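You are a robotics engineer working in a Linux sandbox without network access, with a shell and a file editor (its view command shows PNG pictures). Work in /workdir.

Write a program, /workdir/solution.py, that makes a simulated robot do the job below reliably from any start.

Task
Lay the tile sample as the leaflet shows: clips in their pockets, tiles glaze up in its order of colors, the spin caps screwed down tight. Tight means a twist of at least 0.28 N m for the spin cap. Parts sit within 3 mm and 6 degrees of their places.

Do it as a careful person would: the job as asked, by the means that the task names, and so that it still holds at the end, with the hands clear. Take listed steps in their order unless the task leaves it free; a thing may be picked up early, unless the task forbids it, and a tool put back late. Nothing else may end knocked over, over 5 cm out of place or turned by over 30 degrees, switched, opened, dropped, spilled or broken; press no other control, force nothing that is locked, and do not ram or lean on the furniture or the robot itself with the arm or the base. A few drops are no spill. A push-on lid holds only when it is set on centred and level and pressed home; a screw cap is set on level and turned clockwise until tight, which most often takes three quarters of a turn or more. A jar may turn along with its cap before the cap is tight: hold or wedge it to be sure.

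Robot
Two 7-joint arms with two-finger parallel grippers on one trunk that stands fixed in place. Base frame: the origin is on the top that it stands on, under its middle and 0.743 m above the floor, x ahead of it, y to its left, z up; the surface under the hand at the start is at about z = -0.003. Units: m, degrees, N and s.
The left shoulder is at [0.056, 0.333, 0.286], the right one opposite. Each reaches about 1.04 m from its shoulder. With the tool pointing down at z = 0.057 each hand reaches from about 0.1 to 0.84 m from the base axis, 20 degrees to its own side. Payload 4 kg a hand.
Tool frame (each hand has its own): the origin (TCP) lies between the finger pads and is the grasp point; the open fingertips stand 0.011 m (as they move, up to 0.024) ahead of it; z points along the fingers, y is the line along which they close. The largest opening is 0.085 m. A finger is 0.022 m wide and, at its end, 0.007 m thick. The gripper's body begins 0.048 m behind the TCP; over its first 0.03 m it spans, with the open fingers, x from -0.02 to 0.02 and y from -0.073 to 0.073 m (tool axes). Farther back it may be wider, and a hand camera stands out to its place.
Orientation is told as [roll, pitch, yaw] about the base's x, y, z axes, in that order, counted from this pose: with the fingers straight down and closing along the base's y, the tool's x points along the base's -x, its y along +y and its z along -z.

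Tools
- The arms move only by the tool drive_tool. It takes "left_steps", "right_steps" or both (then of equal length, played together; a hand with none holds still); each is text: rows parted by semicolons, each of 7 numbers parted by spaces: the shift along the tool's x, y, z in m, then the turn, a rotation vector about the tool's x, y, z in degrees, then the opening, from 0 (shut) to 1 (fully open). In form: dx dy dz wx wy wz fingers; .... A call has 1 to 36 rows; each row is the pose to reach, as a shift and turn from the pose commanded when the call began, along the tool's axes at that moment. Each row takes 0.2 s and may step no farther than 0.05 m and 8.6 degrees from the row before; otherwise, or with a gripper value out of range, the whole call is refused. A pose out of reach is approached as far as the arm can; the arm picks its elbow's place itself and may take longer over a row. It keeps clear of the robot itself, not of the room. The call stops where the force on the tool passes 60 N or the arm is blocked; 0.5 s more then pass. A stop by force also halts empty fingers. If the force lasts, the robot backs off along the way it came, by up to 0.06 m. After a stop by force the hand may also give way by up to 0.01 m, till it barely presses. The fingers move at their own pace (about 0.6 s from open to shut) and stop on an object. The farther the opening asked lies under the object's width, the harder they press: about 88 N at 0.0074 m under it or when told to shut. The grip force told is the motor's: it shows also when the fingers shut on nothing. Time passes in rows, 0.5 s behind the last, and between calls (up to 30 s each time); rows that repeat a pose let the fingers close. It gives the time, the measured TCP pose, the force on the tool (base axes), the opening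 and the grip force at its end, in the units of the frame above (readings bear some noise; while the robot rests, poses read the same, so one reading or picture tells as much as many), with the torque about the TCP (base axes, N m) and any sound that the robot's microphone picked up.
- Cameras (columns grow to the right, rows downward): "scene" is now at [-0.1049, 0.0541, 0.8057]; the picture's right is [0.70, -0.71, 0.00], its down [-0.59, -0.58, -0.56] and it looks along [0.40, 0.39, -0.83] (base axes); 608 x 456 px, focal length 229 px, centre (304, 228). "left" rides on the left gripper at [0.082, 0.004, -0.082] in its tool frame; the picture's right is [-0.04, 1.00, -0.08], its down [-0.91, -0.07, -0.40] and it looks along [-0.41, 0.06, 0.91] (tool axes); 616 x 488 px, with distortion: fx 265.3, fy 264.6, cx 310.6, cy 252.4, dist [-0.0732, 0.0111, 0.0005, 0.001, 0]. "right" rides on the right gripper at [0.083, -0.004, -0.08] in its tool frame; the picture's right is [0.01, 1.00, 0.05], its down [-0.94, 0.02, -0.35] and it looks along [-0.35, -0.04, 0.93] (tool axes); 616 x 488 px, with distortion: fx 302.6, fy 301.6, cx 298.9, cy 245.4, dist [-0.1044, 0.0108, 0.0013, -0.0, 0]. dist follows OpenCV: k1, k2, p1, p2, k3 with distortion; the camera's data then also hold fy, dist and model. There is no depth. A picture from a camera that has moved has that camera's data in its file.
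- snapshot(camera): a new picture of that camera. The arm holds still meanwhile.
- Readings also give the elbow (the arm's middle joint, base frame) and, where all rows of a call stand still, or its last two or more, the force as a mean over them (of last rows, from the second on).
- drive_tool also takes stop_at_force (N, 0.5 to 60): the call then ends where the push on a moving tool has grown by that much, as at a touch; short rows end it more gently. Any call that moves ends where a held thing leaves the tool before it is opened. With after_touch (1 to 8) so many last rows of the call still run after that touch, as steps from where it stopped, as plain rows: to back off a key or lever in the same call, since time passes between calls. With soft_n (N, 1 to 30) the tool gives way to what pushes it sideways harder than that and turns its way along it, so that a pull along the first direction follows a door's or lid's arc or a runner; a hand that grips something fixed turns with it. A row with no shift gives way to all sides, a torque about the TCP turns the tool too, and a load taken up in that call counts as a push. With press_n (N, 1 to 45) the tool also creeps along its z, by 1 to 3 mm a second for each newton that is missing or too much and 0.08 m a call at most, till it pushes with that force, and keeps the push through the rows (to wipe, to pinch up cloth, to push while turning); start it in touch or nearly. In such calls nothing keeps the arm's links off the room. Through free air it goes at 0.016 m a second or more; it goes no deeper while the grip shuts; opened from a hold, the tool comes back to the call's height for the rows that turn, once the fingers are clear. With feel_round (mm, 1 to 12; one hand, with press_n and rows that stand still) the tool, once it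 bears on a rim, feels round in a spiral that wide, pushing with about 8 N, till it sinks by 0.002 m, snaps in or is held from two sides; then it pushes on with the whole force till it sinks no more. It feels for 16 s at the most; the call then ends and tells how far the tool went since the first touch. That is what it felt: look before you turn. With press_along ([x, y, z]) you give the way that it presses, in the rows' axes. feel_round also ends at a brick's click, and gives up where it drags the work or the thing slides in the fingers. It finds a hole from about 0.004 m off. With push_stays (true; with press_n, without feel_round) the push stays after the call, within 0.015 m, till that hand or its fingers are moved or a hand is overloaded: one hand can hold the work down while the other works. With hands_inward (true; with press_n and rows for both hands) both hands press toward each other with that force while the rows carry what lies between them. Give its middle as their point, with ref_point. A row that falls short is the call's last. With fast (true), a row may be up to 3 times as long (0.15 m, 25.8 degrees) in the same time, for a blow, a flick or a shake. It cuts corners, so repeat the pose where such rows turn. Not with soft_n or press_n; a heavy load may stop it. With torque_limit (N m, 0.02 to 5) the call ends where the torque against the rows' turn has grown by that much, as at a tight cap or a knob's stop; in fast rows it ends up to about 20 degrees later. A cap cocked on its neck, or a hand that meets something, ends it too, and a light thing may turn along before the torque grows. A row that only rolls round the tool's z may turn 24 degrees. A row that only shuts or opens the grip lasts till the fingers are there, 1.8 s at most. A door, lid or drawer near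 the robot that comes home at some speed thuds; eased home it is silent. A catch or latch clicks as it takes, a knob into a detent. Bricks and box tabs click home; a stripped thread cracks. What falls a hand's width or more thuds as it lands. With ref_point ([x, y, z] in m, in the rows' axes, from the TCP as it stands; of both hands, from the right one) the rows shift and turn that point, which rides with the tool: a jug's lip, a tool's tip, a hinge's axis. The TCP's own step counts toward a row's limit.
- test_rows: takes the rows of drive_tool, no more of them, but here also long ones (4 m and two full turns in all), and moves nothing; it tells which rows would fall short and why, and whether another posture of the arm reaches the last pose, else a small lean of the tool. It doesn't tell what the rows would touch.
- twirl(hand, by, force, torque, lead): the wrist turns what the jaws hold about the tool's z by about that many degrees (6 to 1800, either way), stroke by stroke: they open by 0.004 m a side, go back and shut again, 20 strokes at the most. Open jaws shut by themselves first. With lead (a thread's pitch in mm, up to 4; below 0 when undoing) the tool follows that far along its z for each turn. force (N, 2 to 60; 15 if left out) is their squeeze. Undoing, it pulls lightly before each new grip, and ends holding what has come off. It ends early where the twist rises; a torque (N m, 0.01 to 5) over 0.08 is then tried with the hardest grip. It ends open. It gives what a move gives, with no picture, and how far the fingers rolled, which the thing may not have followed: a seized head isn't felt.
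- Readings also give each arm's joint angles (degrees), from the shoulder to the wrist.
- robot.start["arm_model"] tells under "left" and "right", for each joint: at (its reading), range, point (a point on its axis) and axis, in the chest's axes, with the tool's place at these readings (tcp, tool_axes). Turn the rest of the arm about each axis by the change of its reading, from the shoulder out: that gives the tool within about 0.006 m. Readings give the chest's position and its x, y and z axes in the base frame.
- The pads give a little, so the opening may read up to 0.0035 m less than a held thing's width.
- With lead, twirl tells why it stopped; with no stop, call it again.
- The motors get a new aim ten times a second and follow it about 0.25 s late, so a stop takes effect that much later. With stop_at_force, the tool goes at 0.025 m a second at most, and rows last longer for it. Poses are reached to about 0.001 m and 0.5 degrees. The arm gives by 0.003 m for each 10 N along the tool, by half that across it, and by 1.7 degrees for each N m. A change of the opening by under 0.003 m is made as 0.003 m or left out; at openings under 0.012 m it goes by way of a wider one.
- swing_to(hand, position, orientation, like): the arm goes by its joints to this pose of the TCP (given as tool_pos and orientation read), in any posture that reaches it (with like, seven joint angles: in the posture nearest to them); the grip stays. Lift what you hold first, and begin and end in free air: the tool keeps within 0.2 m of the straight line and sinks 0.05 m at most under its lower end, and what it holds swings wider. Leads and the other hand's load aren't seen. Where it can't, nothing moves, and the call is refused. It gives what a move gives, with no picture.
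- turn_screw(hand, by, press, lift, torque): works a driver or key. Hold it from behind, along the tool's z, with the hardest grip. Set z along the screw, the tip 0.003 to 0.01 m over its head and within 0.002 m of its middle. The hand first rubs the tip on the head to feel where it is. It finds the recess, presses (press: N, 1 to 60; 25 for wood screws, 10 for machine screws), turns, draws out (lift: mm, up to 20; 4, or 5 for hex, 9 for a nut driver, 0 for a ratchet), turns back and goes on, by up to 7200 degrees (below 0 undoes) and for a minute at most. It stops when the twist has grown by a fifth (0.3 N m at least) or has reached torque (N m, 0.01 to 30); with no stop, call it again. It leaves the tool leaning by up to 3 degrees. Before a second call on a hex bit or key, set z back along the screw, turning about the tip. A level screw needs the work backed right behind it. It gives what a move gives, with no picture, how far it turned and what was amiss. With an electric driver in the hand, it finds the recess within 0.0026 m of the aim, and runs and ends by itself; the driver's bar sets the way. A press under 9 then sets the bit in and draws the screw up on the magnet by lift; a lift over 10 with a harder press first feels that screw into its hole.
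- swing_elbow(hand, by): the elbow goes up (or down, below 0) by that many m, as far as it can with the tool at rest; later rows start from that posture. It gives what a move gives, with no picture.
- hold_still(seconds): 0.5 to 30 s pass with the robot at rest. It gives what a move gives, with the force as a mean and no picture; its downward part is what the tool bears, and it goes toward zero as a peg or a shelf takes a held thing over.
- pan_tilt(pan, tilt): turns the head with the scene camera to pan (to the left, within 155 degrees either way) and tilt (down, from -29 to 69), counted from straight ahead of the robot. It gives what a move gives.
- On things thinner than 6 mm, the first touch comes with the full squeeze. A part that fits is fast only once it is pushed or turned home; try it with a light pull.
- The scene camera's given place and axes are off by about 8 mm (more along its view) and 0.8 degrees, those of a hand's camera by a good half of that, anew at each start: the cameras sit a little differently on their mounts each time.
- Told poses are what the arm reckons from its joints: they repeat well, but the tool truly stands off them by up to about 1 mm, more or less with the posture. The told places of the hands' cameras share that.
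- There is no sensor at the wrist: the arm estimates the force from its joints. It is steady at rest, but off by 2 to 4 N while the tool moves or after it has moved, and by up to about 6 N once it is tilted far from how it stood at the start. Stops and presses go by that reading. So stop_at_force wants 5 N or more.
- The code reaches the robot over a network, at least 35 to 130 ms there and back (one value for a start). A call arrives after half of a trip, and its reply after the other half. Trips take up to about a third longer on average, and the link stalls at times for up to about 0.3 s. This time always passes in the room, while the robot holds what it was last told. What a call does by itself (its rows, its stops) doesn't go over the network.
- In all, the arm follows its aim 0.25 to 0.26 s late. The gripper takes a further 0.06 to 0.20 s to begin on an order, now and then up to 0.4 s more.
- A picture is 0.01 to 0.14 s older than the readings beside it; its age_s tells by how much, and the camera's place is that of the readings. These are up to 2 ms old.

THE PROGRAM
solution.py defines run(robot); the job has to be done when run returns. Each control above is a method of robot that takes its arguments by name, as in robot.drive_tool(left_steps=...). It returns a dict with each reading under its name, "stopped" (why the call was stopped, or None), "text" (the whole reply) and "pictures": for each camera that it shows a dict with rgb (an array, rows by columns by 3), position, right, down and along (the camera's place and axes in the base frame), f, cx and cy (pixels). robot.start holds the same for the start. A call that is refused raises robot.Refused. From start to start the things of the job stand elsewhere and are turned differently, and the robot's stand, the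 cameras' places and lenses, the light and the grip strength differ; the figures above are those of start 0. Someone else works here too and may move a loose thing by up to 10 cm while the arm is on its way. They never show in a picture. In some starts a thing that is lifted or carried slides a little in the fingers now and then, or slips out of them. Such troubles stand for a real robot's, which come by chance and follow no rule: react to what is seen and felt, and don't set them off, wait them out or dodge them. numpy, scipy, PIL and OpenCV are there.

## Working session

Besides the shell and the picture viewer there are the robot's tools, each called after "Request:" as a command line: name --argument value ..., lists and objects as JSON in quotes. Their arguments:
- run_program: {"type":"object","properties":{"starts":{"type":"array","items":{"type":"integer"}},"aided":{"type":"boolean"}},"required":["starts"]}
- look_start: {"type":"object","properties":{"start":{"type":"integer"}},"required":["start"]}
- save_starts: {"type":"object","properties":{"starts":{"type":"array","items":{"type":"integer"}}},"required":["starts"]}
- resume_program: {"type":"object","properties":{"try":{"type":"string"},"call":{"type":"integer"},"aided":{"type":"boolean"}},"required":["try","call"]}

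Start 0 reads:
clock: 0.0
left_tool_pos: [0.1713, 0.6621, 0.3207]
left_orientation: [0.0, 0.0, 0.0]
left_force: [0.0, 0.0, 0.0]
left_ft_torque: [0.0, 0.0, 0.0]
left_width: 0.0853
left_finger_force: 0.0
left_joint angles: [-50.1, 5.9, 24.4, 98.2, -2.5, 76.5, -105.1]
left_elbow: [0.085, 0.369, 0.704]
right_tool_pos: [0.3736, 0.0396, 0.3326]
right_orientation: [0.0, 0.0, 0.1]
right_force: [0.0, 0.0, 0.0]
right_ft_torque: [0.0, 0.0, 0.0]
right_width: 0.0853
right_finger_force: 0.0
right_joint angles: [49.6, 24.1, 0.2, 71.0, 0.0, 84.9, 130.6]
right_elbow: [0.175, -0.203, 0.67]
chest position: [0.0001, -0.0001, 0.2859]
chest axes: [[1.0, -0.0003, 0.0], [0.0003, 1.0, 0.0], [0.0, 0.0, 1.0]]
head pan, tilt: [44.5, 55.8]
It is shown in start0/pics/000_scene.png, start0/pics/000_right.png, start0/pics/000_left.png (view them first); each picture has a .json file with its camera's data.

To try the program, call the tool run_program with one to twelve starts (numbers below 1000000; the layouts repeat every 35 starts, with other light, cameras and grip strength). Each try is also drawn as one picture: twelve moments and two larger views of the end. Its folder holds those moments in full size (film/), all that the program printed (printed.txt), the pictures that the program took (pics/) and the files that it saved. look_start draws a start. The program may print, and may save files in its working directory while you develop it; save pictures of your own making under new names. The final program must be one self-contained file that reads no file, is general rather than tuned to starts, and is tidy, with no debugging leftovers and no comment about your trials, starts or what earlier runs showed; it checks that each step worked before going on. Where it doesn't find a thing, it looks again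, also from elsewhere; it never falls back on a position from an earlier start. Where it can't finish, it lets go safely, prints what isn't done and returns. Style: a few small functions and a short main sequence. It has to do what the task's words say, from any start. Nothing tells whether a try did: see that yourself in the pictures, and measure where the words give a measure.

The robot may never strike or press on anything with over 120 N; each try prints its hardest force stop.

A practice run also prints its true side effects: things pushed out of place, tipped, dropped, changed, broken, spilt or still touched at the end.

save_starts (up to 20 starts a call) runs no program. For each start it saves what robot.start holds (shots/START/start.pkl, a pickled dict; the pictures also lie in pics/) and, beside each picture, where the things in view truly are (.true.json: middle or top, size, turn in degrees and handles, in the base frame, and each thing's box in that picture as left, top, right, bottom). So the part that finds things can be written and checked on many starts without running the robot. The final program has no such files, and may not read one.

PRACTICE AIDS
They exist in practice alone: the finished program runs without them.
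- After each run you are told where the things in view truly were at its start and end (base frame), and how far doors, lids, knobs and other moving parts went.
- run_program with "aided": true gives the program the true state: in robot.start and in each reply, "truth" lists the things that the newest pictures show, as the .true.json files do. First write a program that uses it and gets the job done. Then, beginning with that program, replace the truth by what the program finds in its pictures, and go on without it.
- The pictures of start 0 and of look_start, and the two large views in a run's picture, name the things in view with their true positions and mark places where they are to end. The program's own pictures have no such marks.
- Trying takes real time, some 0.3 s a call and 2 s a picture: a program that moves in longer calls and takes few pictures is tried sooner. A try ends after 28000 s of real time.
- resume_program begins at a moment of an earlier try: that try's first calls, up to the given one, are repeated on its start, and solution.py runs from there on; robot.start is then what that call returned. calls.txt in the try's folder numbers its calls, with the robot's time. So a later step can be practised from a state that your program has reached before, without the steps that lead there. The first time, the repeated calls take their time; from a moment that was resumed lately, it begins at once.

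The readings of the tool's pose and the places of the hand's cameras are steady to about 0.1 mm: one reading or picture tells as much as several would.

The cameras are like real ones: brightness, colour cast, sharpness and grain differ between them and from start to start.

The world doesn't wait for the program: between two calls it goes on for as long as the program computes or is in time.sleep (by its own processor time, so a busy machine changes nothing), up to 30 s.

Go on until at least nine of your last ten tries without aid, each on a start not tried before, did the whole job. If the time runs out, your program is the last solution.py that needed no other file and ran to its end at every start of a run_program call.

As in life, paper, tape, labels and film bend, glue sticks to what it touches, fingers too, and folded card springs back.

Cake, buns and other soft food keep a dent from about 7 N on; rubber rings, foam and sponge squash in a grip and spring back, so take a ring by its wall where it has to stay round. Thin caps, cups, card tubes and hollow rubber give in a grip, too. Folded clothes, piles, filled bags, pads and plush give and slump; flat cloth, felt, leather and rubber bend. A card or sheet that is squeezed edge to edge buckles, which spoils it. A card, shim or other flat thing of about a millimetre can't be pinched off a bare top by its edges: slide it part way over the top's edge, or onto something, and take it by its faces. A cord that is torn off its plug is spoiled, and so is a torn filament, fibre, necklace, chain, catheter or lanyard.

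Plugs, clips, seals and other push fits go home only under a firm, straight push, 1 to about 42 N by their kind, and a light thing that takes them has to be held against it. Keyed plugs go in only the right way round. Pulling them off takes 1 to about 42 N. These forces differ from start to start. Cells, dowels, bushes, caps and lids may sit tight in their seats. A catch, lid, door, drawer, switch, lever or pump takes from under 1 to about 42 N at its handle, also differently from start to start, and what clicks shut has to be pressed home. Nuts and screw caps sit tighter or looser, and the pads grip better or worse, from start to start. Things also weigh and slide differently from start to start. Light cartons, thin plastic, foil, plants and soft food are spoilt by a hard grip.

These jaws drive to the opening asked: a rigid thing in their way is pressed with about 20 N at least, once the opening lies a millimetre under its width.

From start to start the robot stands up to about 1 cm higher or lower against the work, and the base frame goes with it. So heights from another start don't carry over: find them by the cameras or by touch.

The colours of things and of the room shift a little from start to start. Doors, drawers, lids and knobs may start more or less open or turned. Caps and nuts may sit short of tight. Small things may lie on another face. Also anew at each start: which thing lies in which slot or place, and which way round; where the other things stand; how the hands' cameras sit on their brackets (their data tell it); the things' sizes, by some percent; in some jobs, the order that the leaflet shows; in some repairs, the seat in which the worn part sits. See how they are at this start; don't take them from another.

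```bash
cd /workdir; ls -laR . | head -50; cat start0/pics/*.json; nproc; free -g
```

```text
.:
total 16
drwxr-xr-x  4 agent agent 4096 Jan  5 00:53 .
drwxr-xr-x 22 root  root  4096 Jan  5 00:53 ..
drwxr-xr-x  2 agent agent 4096 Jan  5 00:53 pics
drwxr-xr-x  3 agent agent 4096 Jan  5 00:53 start0

./pics:
total 8
drwxr-xr-x 2 agent agent 4096 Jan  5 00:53 .
drwxr-xr-x 4 agent agent 4096 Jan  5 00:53 ..

./start0:
total 12
drwxr-xr-x 3 agent agent 4096 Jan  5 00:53 .
drwxr-xr-x 4 agent agent 4096 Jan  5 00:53 ..
drwxr-xr-x 2 agent agent 4096 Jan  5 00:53 pics

./start0/pics:
total 1216
drwxr-xr-x 2 agent agent   4096 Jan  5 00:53 .
drwxr-xr-x 3 agent agent   4096 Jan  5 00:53 ..
-rw-r--r-- 1 agent agent    272 Jan  1  1970 000_left.json
-rw-r--r-- 1 agent agent 375365 Jan  1  1970 000_left.png
-rw-r--r-- 1 agent agent    275 Jan  1  1970 000_right.json
-rw-r--r-- 1 agent agent 379725 Jan  1  1970 000_right.png
-rw-r--r-- 1 agent agent    198 Jan  1  1970 000_scene.json
-rw-r--r-- 1 agent agent 464205 Jan  1  1970 000_scene.png
{"position": [0.0892, 0.665, 0.4029], "right": [0.0453, 0.9955, 0.0833], "down": [0.9128, -0.0751, 0.4015], "along": [0.406, 0.0578, -0.912], "f": 265.3, "cx": 310.6, "cy": 252.4, "fy": 264.6, "dist": [-0.0732, 0.0111, 0.0005, 0.001, 0], "model": "radial", "age_s": 0.024}{"position": [0.2905, 0.0344, 0.4141], "right": [-0.0089, 0.9988, -0.0484], "down": [0.936, 0.0253, 0.3509], "along": [0.3517, -0.0422, -0.9351], "f": 302.6, "cx": 298.9, "cy": 245.4, "fy": 301.6, "dist": [-0.1044, 0.0108, 0.0013, -0.0, 0], "model": "radial", "age_s": 0.031}{"position": [-0.1049, 0.0541, 0.8057], "right": [0.7005, -0.7137, 0.0], "down": [-0.5903, -0.5794, -0.562], "along": [0.4011, 0.3937, -0.8271], "f": 228.6, "cx": 304.0, "cy": 228.0, "age_s": 0.044}2
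               total        used        free      shared  buff/cache   available
Mem:               3           0           3           0           0           3
Swap:              0           0           0
```

View /workdir/start0/pics/000_scene.png

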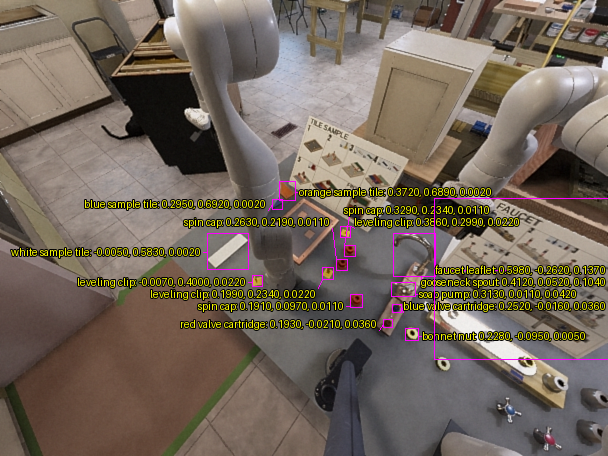

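View /workdir/start0/pics/000_right.png

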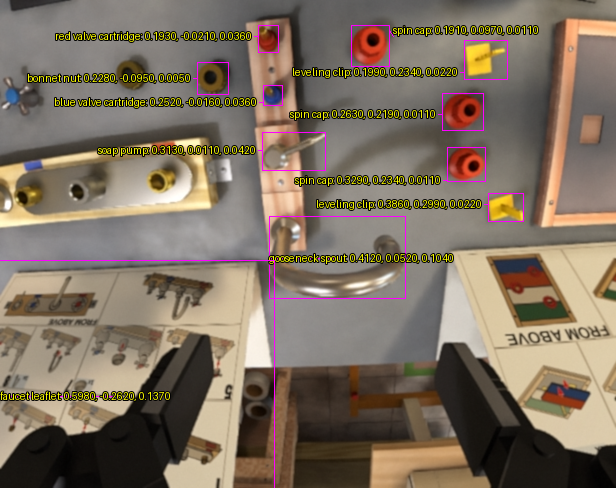

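View /workdir/start0/pics/000_left.png

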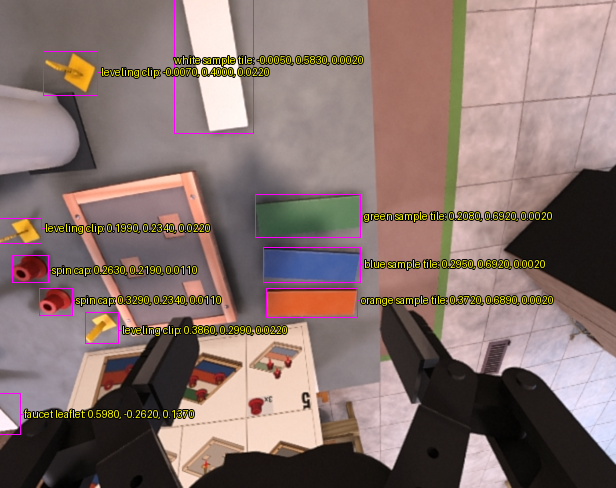

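Request:
save_starts --starts '[0,1,2,3,4,5,6,7,8,9,10,11,12,13,14,15,16,17,18,19]'

```text
shots/0: start.pkl, pics/000_scene.true.json, pics/000_right.true.json, pics/000_left.true.json
shots/1: start.pkl, pics/000_scene.true.json, pics/000_right.true.json, pics/000_left.true.json
shots/2: start.pkl, pics/000_scene.true.json, pics/000_right.true.json, pics/000_left.true.json
shots/3: start.pkl, pics/000_scene.true.json, pics/000_right.true.json, pics/000_left.true.json
shots/4: start.pkl, pics/000_scene.true.json, pics/000_right.true.json, pics/000_left.true.json
shots/5: start.pkl, pics/000_scene.true.json, pics/000_right.true.json, pics/000_left.true.json
shots/6: start.pkl, pics/000_scene.true.json, pics/000_right.true.json, pics/000_left.true.json
shots/7: start.pkl, pics/000_scene.true.json, pics/000_right.true.json, pics/000_left.true.json
shots/8: start.pkl, pics/000_scene.true.json, pics/000_right.true.json, pics/000_left.true.json
shots/9: start.pkl, pics/000_scene.true.json, pics/000_right.true.json, pics/000_left.true.json
shots/10: start.pkl, pics/000_scene.true.json, pics/000_right.true.json, pics/000_left.true.json
shots/11: start.pkl, pics/000_scene.true.json, pics/000_right.true.json, pics/000_left.true.json
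shots/12: start.pkl, pics/000_scene.true.json, pics/000_right.true.json, pics/000_left.true.json
shots/13: start.pkl, pics/000_scene.true.json, pics/000_right.true.json, pics/000_left.true.json
shots/14: start.pkl, pics/000_scene.true.json, pics/000_right.true.json, pics/000_left.true.json
shots/15: start.pkl, pics/000_scene.true.json, pics/000_right.true.json, pics/000_left.true.json
shots/16: start.pkl, pics/000_scene.true.json, pics/000_right.true.json, pics/000_left.true.json
shots/17: start.pkl, pics/000_scene.true.json, pics/000_right.true.json, pics/000_left.true.json
shots/18: start.pkl, pics/000_scene.true.json, pics/000_right.true.json, pics/000_left.true.json
shots/19: start.pkl, pics/000_scene.true.json, pics/000_right.true.json, pics/000_left.true.json
```

```bash
cd /workdir; ls -R shots | head -40; cat shots/0/pics/*.true.json; python3 -c "
import cv2, scipy, numpy, sys; print(cv2.__version__, scipy.__version__, numpy.__version__, sys.version)"; pip list 2>/dev/null
```

```text
shots:
0
1
10
11
12
13
14
15
16
17
18
19
2
3
4
5
6
7
8
9

shots/0:
pics
start.pkl

shots/0/pics:
000_left.json
000_left.png
000_left.true.json
000_right.json
000_right.png
000_right.true.json
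000_scene.json
000_scene.png
000_scene.true.json

shots/1:
pics
start.pkl
{"time_s": 0.0, "things": [{"name": "green sample tile", "centre": [0.208, 0.692, 0.002], "size": [0.162, 0.054, 0.011], "yaw": -88.0, "tilt": 0, "foot_top_z": [-0.003, 0.008], "box": [255, 194, 360, 237]}, {"name": "white sample tile", "centre": [-0.005, 0.583, 0.002], "size": [0.162, 0.054, 0.011], "yaw": -177.0, "tilt": 0, "foot_top_z": [-0.003, 0.008], "box": [174, -14, 253, 133]}, {"name": "orange sample tile", "centre": [0.372, 0.689, 0.002], "size": [0.162, 0.054, 0.011], "yaw": -95.0, "tilt": 0, "foot_top_z": [-0.003, 0.008], "box": [266, 288, 357, 317]}, {"name": "blue sample tile", "centre": [0.295, 0.692, 0.002], "size": [0.162, 0.054, 0.011], "yaw": -98.0, "tilt": 0, "foot_top_z": [-0.003, 0.008], "box": [263, 247, 360, 282]}, {"name": "leveling clip", "centre": [0.386, 0.299, 0.022], "size": [0.03, 0.034, 0.05], "yaw": -160.0, "tilt": 0, "foot_top_z": [-0.003, 0.046], "box": [85, 312, 118, 343]}, {"name": "leveling clip", "centre": [-0.007, 0.4, 0.022], "size": [0.03, 0.034, 0.05], "yaw": 52.0, "tilt": 0, "foot_top_z": [-0.003, 0.046], "box": [43, 51, 97, 95]}, {"name": "leveling clip", "centre": [0.199, 0.234, 0.022], "size": [0.03, 0.034, 0.05], "yaw": 102.0, "tilt": 0, "foot_top_z": [-0.003, 0.046], "box": [-5, 218, 41, 243]}, {"name": "spin cap", "centre": [0.191, 0.097, 0.011], "size": [0.043, 0.041, 0.028], "yaw": -142.0, "tilt": 0, "foot_top_z": [-0.003, 0.025]}, {"name": "spin cap", "centre": [0.263, 0.219, 0.011], "size": [0.043, 0.041, 0.028], "yaw": -19.0, "tilt": 0, "foot_top_z": [-0.003, 0.025], "box": [12, 255, 48, 282]}, {"name": "spin cap", "centre": [0.329, 0.234, 0.011], "size": [0.043, 0.041, 0.028], "yaw": 97.0, "tilt": 0, "foot_top_z": [-0.003, 0.025], "box": [39,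 288, 72, 315]}, {"name": "gooseneck spout", "centre": [0.412, 0.052, 0.104], "size": [0.038, 0.141, 0.201], "yaw": -175.0, "tilt": 2, "foot_top_z": [0.002, 0.207]}, {"name": "soap pump", "centre": [0.313, 0.011, 0.042], "size": [0.03, 0.075, 0.074], "yaw": -155.0, "tilt": 0, "foot_top_z": [0.005, 0.079]}, {"name": "blue valve cartridge", "centre": [0.252, -0.016, 0.036], "size": [0.023, 0.023, 0.062], "yaw": -85.0, "tilt": 0, "foot_top_z": [0.005, 0.067]}, {"name": "red valve cartridge", "centre": [0.193, -0.021, 0.036], "size": [0.023, 0.023, 0.062], "yaw": -85.0, "tilt": 0, "foot_top_z": [0.005, 0.067]}, {"name": "bonnet nut", "centre": [0.228, -0.095, 0.005], "size": [0.036, 0.034, 0.016], "yaw": -92.0, "tilt": 0, "foot_top_z": [-0.003, 0.013]}, {"name": "faucet leaflet", "centre": [0.598, -0.262, 0.137], "size": [0.444, 0.204, 0.281], "yaw": -85.0, "tilt": 0, "foot_top_z": [-0.003, 0.277], "box": [-14, 393, 20, 434]}]}{"time_s": 0.0, "things": [{"name": "green sample tile", "centre": [0.208, 0.692, 0.002], "size": [0.162, 0.054, 0.011], "yaw": -88.0, "tilt": 0, "foot_top_z": [-0.003, 0.008]}, {"name": "white sample tile", "centre": [-0.005, 0.583, 0.002], "size": [0.162, 0.054, 0.011], "yaw": -177.0, "tilt": 0, "foot_top_z": [-0.003, 0.008]}, {"name": "orange sample tile", "centre": [0.372, 0.689, 0.002], "size": [0.162, 0.054, 0.011], "yaw": -95.0, "tilt": 0, "foot_top_z": [-0.003, 0.008]}, {"name": "blue sample tile", "centre": [0.295, 0.692, 0.002], "size": [0.162, 0.054, 0.011], "yaw": -98.0, "tilt": 0, "foot_top_z": [-0.003, 0.008]}, {"name": "leveling clip", "centre": [0.386, 0.299, 0.022], "size": [0.03, 0.034, 0.05], "yaw": -160.0, "tilt": 0, "foot_top_z": [-0.003, 0.046], "box": [488, 193, 523, 221]}, {"name": "leveling clip", "centre": [-0.007, 0.4, 0.022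], "size": [0.03, 0.034, 0.05], "yaw": 52.0, "tilt": 0, "foot_top_z": [-0.003, 0.046]}, {"name": "leveling clip", "centre": [0.199, 0.234, 0.022], "size": [0.03, 0.034, 0.05], "yaw": 102.0, "tilt": 0, "foot_top_z": [-0.003, 0.046], "box": [464, 40, 507, 79]}, {"name": "spin cap", "centre": [0.191, 0.097, 0.011], "size": [0.043, 0.041, 0.028], "yaw": -142.0, "tilt": 0, "foot_top_z": [-0.003, 0.025], "box": [351, 25, 389, 66]}, {"name": "spin cap", "centre": [0.263, 0.219, 0.011], "size": [0.043, 0.041, 0.028], "yaw": -19.0, "tilt": 0, "foot_top_z": [-0.003, 0.025], "box": [442, 93, 483, 130]}, {"name": "spin cap", "centre": [0.329, 0.234, 0.011], "size": [0.043, 0.041, 0.028], "yaw": 97.0, "tilt": 0, "foot_top_z": [-0.003, 0.025], "box": [447, 147, 485, 181]}, {"name": "gooseneck spout", "centre": [0.412, 0.052, 0.104], "size": [0.038, 0.141, 0.201], "yaw": -175.0, "tilt": 2, "foot_top_z": [0.002, 0.207], "box": [269, 216, 405, 298]}, {"name": "soap pump", "centre": [0.313, 0.011, 0.042], "size": [0.03, 0.075, 0.074], "yaw": -155.0, "tilt": 0, "foot_top_z": [0.005, 0.079], "box": [262, 132, 325, 170]}, {"name": "blue valve cartridge", "centre": [0.252, -0.016, 0.036], "size": [0.023, 0.023, 0.062], "yaw": -85.0, "tilt": 0, "foot_top_z": [0.005, 0.067], "box": [263, 85, 282, 105]}, {"name": "red valve cartridge", "centre": [0.193, -0.021, 0.036], "size": [0.023, 0.023, 0.062], "yaw": -85.0, "tilt": 0, "foot_top_z": [0.005, 0.067], "box": [258, 25, 278, 52]}, {"name": "bonnet nut", "centre": [0.228, -0.095, 0.005], "size": [0.036, 0.034, 0.016], "yaw": -92.0, "tilt": 0, "foot_top_z": [-0.003, 0.013], "box": [197, 62, 228, 94]}, {"name": "faucet leaflet", "centre": [0.598, -0.262, 0.137], "size": [0.444, 0.204, 0.281], "yaw": -85.0, "tilt": 0, "foot_top_z": [-0.003, 0.277],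 "box": [-46, 260, 274, 534]}]}{"time_s": 0.0, "things": [{"name": "green sample tile", "centre": [0.208, 0.692, 0.002], "size": [0.162, 0.054, 0.011], "yaw": -88.0, "tilt": 0, "foot_top_z": [-0.003, 0.008]}, {"name": "white sample tile", "centre": [-0.005, 0.583, 0.002], "size": [0.162, 0.054, 0.011], "yaw": -177.0, "tilt": 0, "foot_top_z": [-0.003, 0.008], "box": [207, 233, 248, 269]}, {"name": "orange sample tile", "centre": [0.372, 0.689, 0.002], "size": [0.162, 0.054, 0.011], "yaw": -95.0, "tilt": 0, "foot_top_z": [-0.003, 0.008], "box": [279, 181, 295, 200]}, {"name": "blue sample tile", "centre": [0.295, 0.692, 0.002], "size": [0.162, 0.054, 0.011], "yaw": -98.0, "tilt": 0, "foot_top_z": [-0.003, 0.008], "box": [272, 199, 282, 209]}, {"name": "leveling clip", "centre": [0.386, 0.299, 0.022], "size": [0.03, 0.034, 0.05], "yaw": -160.0, "tilt": 0, "foot_top_z": [-0.003, 0.046], "box": [340, 226, 350, 237]}, {"name": "leveling clip", "centre": [-0.007, 0.4, 0.022], "size": [0.03, 0.034, 0.05], "yaw": 52.0, "tilt": 0, "foot_top_z": [-0.003, 0.046], "box": [252, 275, 262, 286]}, {"name": "leveling clip", "centre": [0.199, 0.234, 0.022], "size": [0.03, 0.034, 0.05], "yaw": 102.0, "tilt": 0, "foot_top_z": [-0.003, 0.046], "box": [322, 267, 333, 279]}, {"name": "spin cap", "centre": [0.191, 0.097, 0.011], "size": [0.043, 0.041, 0.028], "yaw": -142.0, "tilt": 0, "foot_top_z": [-0.003, 0.025], "box": [350, 294, 362, 307]}, {"name": "spin cap", "centre": [0.263, 0.219, 0.011], "size": [0.043, 0.041, 0.028], "yaw": -19.0, "tilt": 0, "foot_top_z": [-0.003, 0.025], "box": [336, 259, 347, 270]}, {"name": "spin cap", "centre": [0.329, 0.234, 0.011], "size": [0.043, 0.041, 0.028], "yaw": 97.0, "tilt": 0, "foot_top_z": [-0.003, 0.025], "box": [344, 245, 355, 256]}, {"name": "gooseneck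 spout", "centre": [0.412, 0.052, 0.104], "size": [0.038, 0.141, 0.201], "yaw": -175.0, "tilt": 2, "foot_top_z": [0.002, 0.207], "box": [393, 233, 435, 276]}, {"name": "soap pump", "centre": [0.313, 0.011, 0.042], "size": [0.03, 0.075, 0.074], "yaw": -155.0, "tilt": 0, "foot_top_z": [0.005, 0.079], "box": [391, 282, 415, 296]}, {"name": "blue valve cartridge", "centre": [0.252, -0.016, 0.036], "size": [0.023, 0.023, 0.062], "yaw": -85.0, "tilt": 0, "foot_top_z": [0.005, 0.067], "box": [392, 304, 401, 312]}, {"name": "red valve cartridge", "centre": [0.193, -0.021, 0.036], "size": [0.023, 0.023, 0.062], "yaw": -85.0, "tilt": 0, "foot_top_z": [0.005, 0.067], "box": [383, 319, 392, 327]}, {"name": "bonnet nut", "centre": [0.228, -0.095, 0.005], "size": [0.036, 0.034, 0.016], "yaw": -92.0, "tilt": 0, "foot_top_z": [-0.003, 0.013], "box": [405, 328, 418, 340]}, {"name": "faucet leaflet", "centre": [0.598, -0.262, 0.137], "size": [0.444, 0.204, 0.281], "yaw": -85.0, "tilt": 0, "foot_top_z": [-0.003, 0.277], "box": [434, 198, 608, 359]}]}4.12.0 1.16.1 2.3.5 3.13.15 (main, Aug  5 2026, 12:25:43) [GCC 15.3.0]
```

Request:
save_starts --starts '[20,21,22,23,24,25,26,27,28,29,30,31,32,33,34,35,36,37,38,39]'

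```text
shots/20: start.pkl, pics/000_scene.true.json, pics/000_right.true.json, pics/000_left.true.json
shots/21: start.pkl, pics/000_scene.true.json, pics/000_right.true.json, pics/000_left.true.json
shots/22: start.pkl, pics/000_scene.true.json, pics/000_right.true.json, pics/000_left.true.json
shots/23: start.pkl, pics/000_scene.true.json, pics/000_right.true.json, pics/000_left.true.json
shots/24: start.pkl, pics/000_scene.true.json, pics/000_right.true.json, pics/000_left.true.json
shots/25: start.pkl, pics/000_scene.true.json, pics/000_right.true.json, pics/000_left.true.json
shots/26: start.pkl, pics/000_scene.true.json, pics/000_right.true.json, pics/000_left.true.json
shots/27: start.pkl, pics/000_scene.true.json, pics/000_right.true.json, pics/000_left.true.json
shots/28: start.pkl, pics/000_scene.true.json, pics/000_right.true.json, pics/000_left.true.json
shots/29: start.pkl, pics/000_scene.true.json, pics/000_right.true.json, pics/000_left.true.json
shots/30: start.pkl, pics/000_scene.true.json, pics/000_right.true.json, pics/000_left.true.json
shots/31: start.pkl, pics/000_scene.true.json, pics/000_right.true.json, pics/000_left.true.json
shots/32: start.pkl, pics/000_scene.true.json, pics/000_right.true.json, pics/000_left.true.json
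shots/33: start.pkl, pics/000_scene.true.json, pics/000_right.true.json, pics/000_left.true.json
shots/34: start.pkl, pics/000_scene.true.json, pics/000_right.true.json, pics/000_left.true.json
shots/35: start.pkl, pics/000_scene.true.json, pics/000_right.true.json, pics/000_left.true.json
shots/36: start.pkl, pics/000_scene.true.json, pics/000_right.true.json, pics/000_left.true.json
shots/37: start.pkl, pics/000_scene.true.json, pics/000_right.true.json, pics/000_left.true.json
shots/38: start.pkl, pics/000_scene.true.json, pics/000_right.true.json, pics/000_left.true.json
shots/39: start.pkl, pics/000_scene.true.json, pics/000_right.true.json, pics/000_left.true.json
```

```bash
cd /workdir; cat > dump.py <<'E'
import pickle, json, numpy as np
s=pickle.load(open('shots/0/start.pkl','rb'))
for k,v in s.items():
    if k=='pictures':
        for c,p in v.items(): print(c,{a:(b if a!='rgb' else b.shape) for a,b in p.items()})
    else: print(k,repr(v))
E
python3 dump.py
cat > mont.py <<'E'
import cv2, numpy as np, sys
def mont(files,out,cols=3,scale=1):
    ims=[cv2.imread(f) for f in files]
    h=max(i.shape[0] for i in ims); w=max(i.shape[1] for i in ims)
    rows=(len(ims)+cols-1)//cols
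    M=np.zeros((rows*h,cols*w,3),np.uint8)
    for k,i in enumerate(ims):
        M[(k//cols)*h:(k//cols)*h+i.shape[0],(k%cols)*w:(k%cols)*w+i.shape[1]]=i
    if scale!=1: M=cv2.resize(M,None,fx=scale,fy=scale,interpolation=cv2.INTER_AREA if scale<1 else cv2.INTER_CUBIC)
    cv2.imwrite(out,M)
if __name__=='__main__':
    mont(sys.argv[4:],sys.argv[1],int(sys.argv[2]),float(sys.argv[3]))
E
mkdir -p v; python3 mont.py v/a.png 3 1 shots/{1,2,3,4,5,6,7,8,9}/pics/000_scene.png
```

```text
stopped None
text 'clock: 0.0\nleft_tool_pos: [0.1713, 0.6621, 0.3207]\nleft_orientation: [0.0, 0.0, 0.0]\nleft_force: [0.0, 0.0, 0.0]\nleft_ft_torque: [0.0, 0.0, 0.0]\nleft_width: 0.0853\nleft_finger_force: 0.0\nleft_joint angles: [-50.1, 5.9, 24.4, 98.2, -2.5, 76.5, -105.1]\nleft_elbow: [0.085, 0.369, 0.704]\nright_tool_pos: [0.3736, 0.0396, 0.3326]\nright_orientation: [0.0, 0.0, 0.1]\nright_force: [0.0, 0.0, 0.0]\nright_ft_torque: [0.0, 0.0, 0.0]\nright_width: 0.0853\nright_finger_force: 0.0\nright_joint angles: [49.6, 24.1, 0.2, 71.0, 0.0, 84.9, 130.6]\nright_elbow: [0.175, -0.203, 0.67]\nchest position: [0.0001, -0.0001, 0.2859]\nchest axes: [[1.0, -0.0003, 0.0], [0.0003, 1.0, 0.0], [0.0, 0.0, 1.0]]\nhead pan, tilt: [44.5, 55.8]'
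clock 0.0
left_tool_pos [0.1713, 0.6621, 0.3207]
left_orientation [0.0, 0.0, 0.0]
left_force [0.0, 0.0, 0.0]
left_ft_torque [0.0, 0.0, 0.0]
left_width 0.0853
left_finger_force 0.0
left_joint angles [-50.1, 5.9, 24.4, 98.2, -2.5, 76.5, -105.1]
left_elbow [0.085, 0.369, 0.704]
right_tool_pos [0.3736, 0.0396, 0.3326]
right_orientation [0.0, 0.0, 0.1]
right_force [0.0, 0.0, 0.0]
right_ft_torque [0.0, 0.0, 0.0]
right_width 0.0853
right_finger_force 0.0
right_joint angles [49.6, 24.1, 0.2, 71.0, 0.0, 84.9, 130.6]
right_elbow [0.175, -0.203, 0.67]
chest position [0.0001, -0.0001, 0.2859]
chest axes [[1.0, -0.0003, 0.0], [0.0003, 1.0, 0.0], [0.0, 0.0, 1.0]]
head pan, tilt [44.5, 55.8]
scene {'position': array([-0.1049,  0.0541,  0.8057]), 'right': array([ 0.7005, -0.7137,  0.    ]), 'down': array([-0.5903, -0.5794, -0.562 ]), 'along': array([ 0.4011,  0.3937, -0.8271]), 'f': 228.6, 'cx': 304.0, 'cy': 228.0, 'age_s': 0.044, 'rgb': (456, 608, 3)}
right {'position': array([0.2905, 0.0344, 0.4141]), 'right': array([-0.0089,  0.9988, -0.0484]), 'down': array([0.936 , 0.0253, 0.3509]), 'along': array([ 0.3517, -0.0422, -0.9351]), 'f': 302.6, 'cx': 298.9, 'cy': 245.4, 'fy': 301.6, 'dist': array([-0.1044,  0.0108,  0.0013, -0.    ,  0.    ]), 'model': 'radial', 'age_s': 0.031, 'rgb': (488, 616, 3)}
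left {'position': array([0.0892, 0.665 , 0.4029]), 'right': array([0.0453, 0.9955, 0.0833]), 'down': array([ 0.9128, -0.0751,  0.4015]), 'along': array([ 0.406 ,  0.0578, -0.912 ]), 'f': 265.3, 'cx': 310.6, 'cy': 252.4, 'fy': 264.6, 'dist': array([-0.0732,  0.0111,  0.0005,  0.001 ,  0.    ]), 'model': 'radial', 'age_s': 0.024, 'rgb': (488, 616, 3)}
arm_model {'left': {'at': [-50.1, 5.9, 24.36, 98.18, -2.54, 76.46, -105.08], 'range': [[-175.0, 175.0], [-126.0, 126.0], [-175.0, 175.0], [2.0, 145.0], [-175.0, 175.0], [-117.0, 117.0], [-175.0, 175.0]], 'point': [[0.06, 0.33, -0.1283], [0.0559, 0.3334, 0.0], [0.0648, 0.3541, 0.2093], [0.0848, 0.369, 0.4183], [0.1437, 0.5629, 0.3692], [0.1706, 0.6623, 0.3444], [0.1709, 0.6622, 0.177]], 'axis': [[0.0, 0.0, -1.0], [-0.7672, 0.6415, 0.0], [0.0659, 0.0788, 0.9947], [-0.962, 0.2696, 0.0424], [0.2528, 0.9388, -0.2342], [-0.9657, 0.2598, -0.0007], [0.0007, -0.0002, -1.0]], 'slides': [False, False, False, False, False, False, False], 'tcp': [0.171, 0.6622, 0.0349], 'tool_axes': [[-1.0, -0.0003, -0.0007], [-0.0003, 1.0, -0.0002], [0.0007, -0.0002, -1.0]]}, 'right': {'at': [49.62, 24.11, 0.15, 70.98, -0.03, 84.94, 130.6], 'range': [[-175.0, 175.0], [-126.0, 126.0], [-175.0, 175.0], [2.0, 145.0], [-175.0, 175.0], [-117.0, 117.0], [-175.0, 175.0]], 'point': [[0.06, -0.33, -0.1283], [0.0641, -0.3335, 0.0], [0.1246, -0.2721, 0.1921], [0.1755, -0.2025, 0.3841], [0.3055, -0.0406, 0.3656], [0.3739, 0.0397, 0.3562], [0.3738, 0.0397, 0.1887]], 'axis': [[0.0, 0.0, 1.0], [-0.7618, 0.6478, 0.0], [-0.2646, -0.3112, -0.9128], [-0.7602, 0.6497, -0.0011], [-0.6472, -0.7571, 0.0887], [-0.7601, 0.6498, -0.0005], [-0.0001, 0.0007, 1.0]], 'slides': [False, False, False, False, False, False, False], 'tcp': [0.3738, 0.0396, 0.0467], 'tool_axes': [[-1.0, -0.0013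, -0.0001], [-0.0013, 1.0, -0.0007], [0.0001, -0.0007, -1.0]]}}
```

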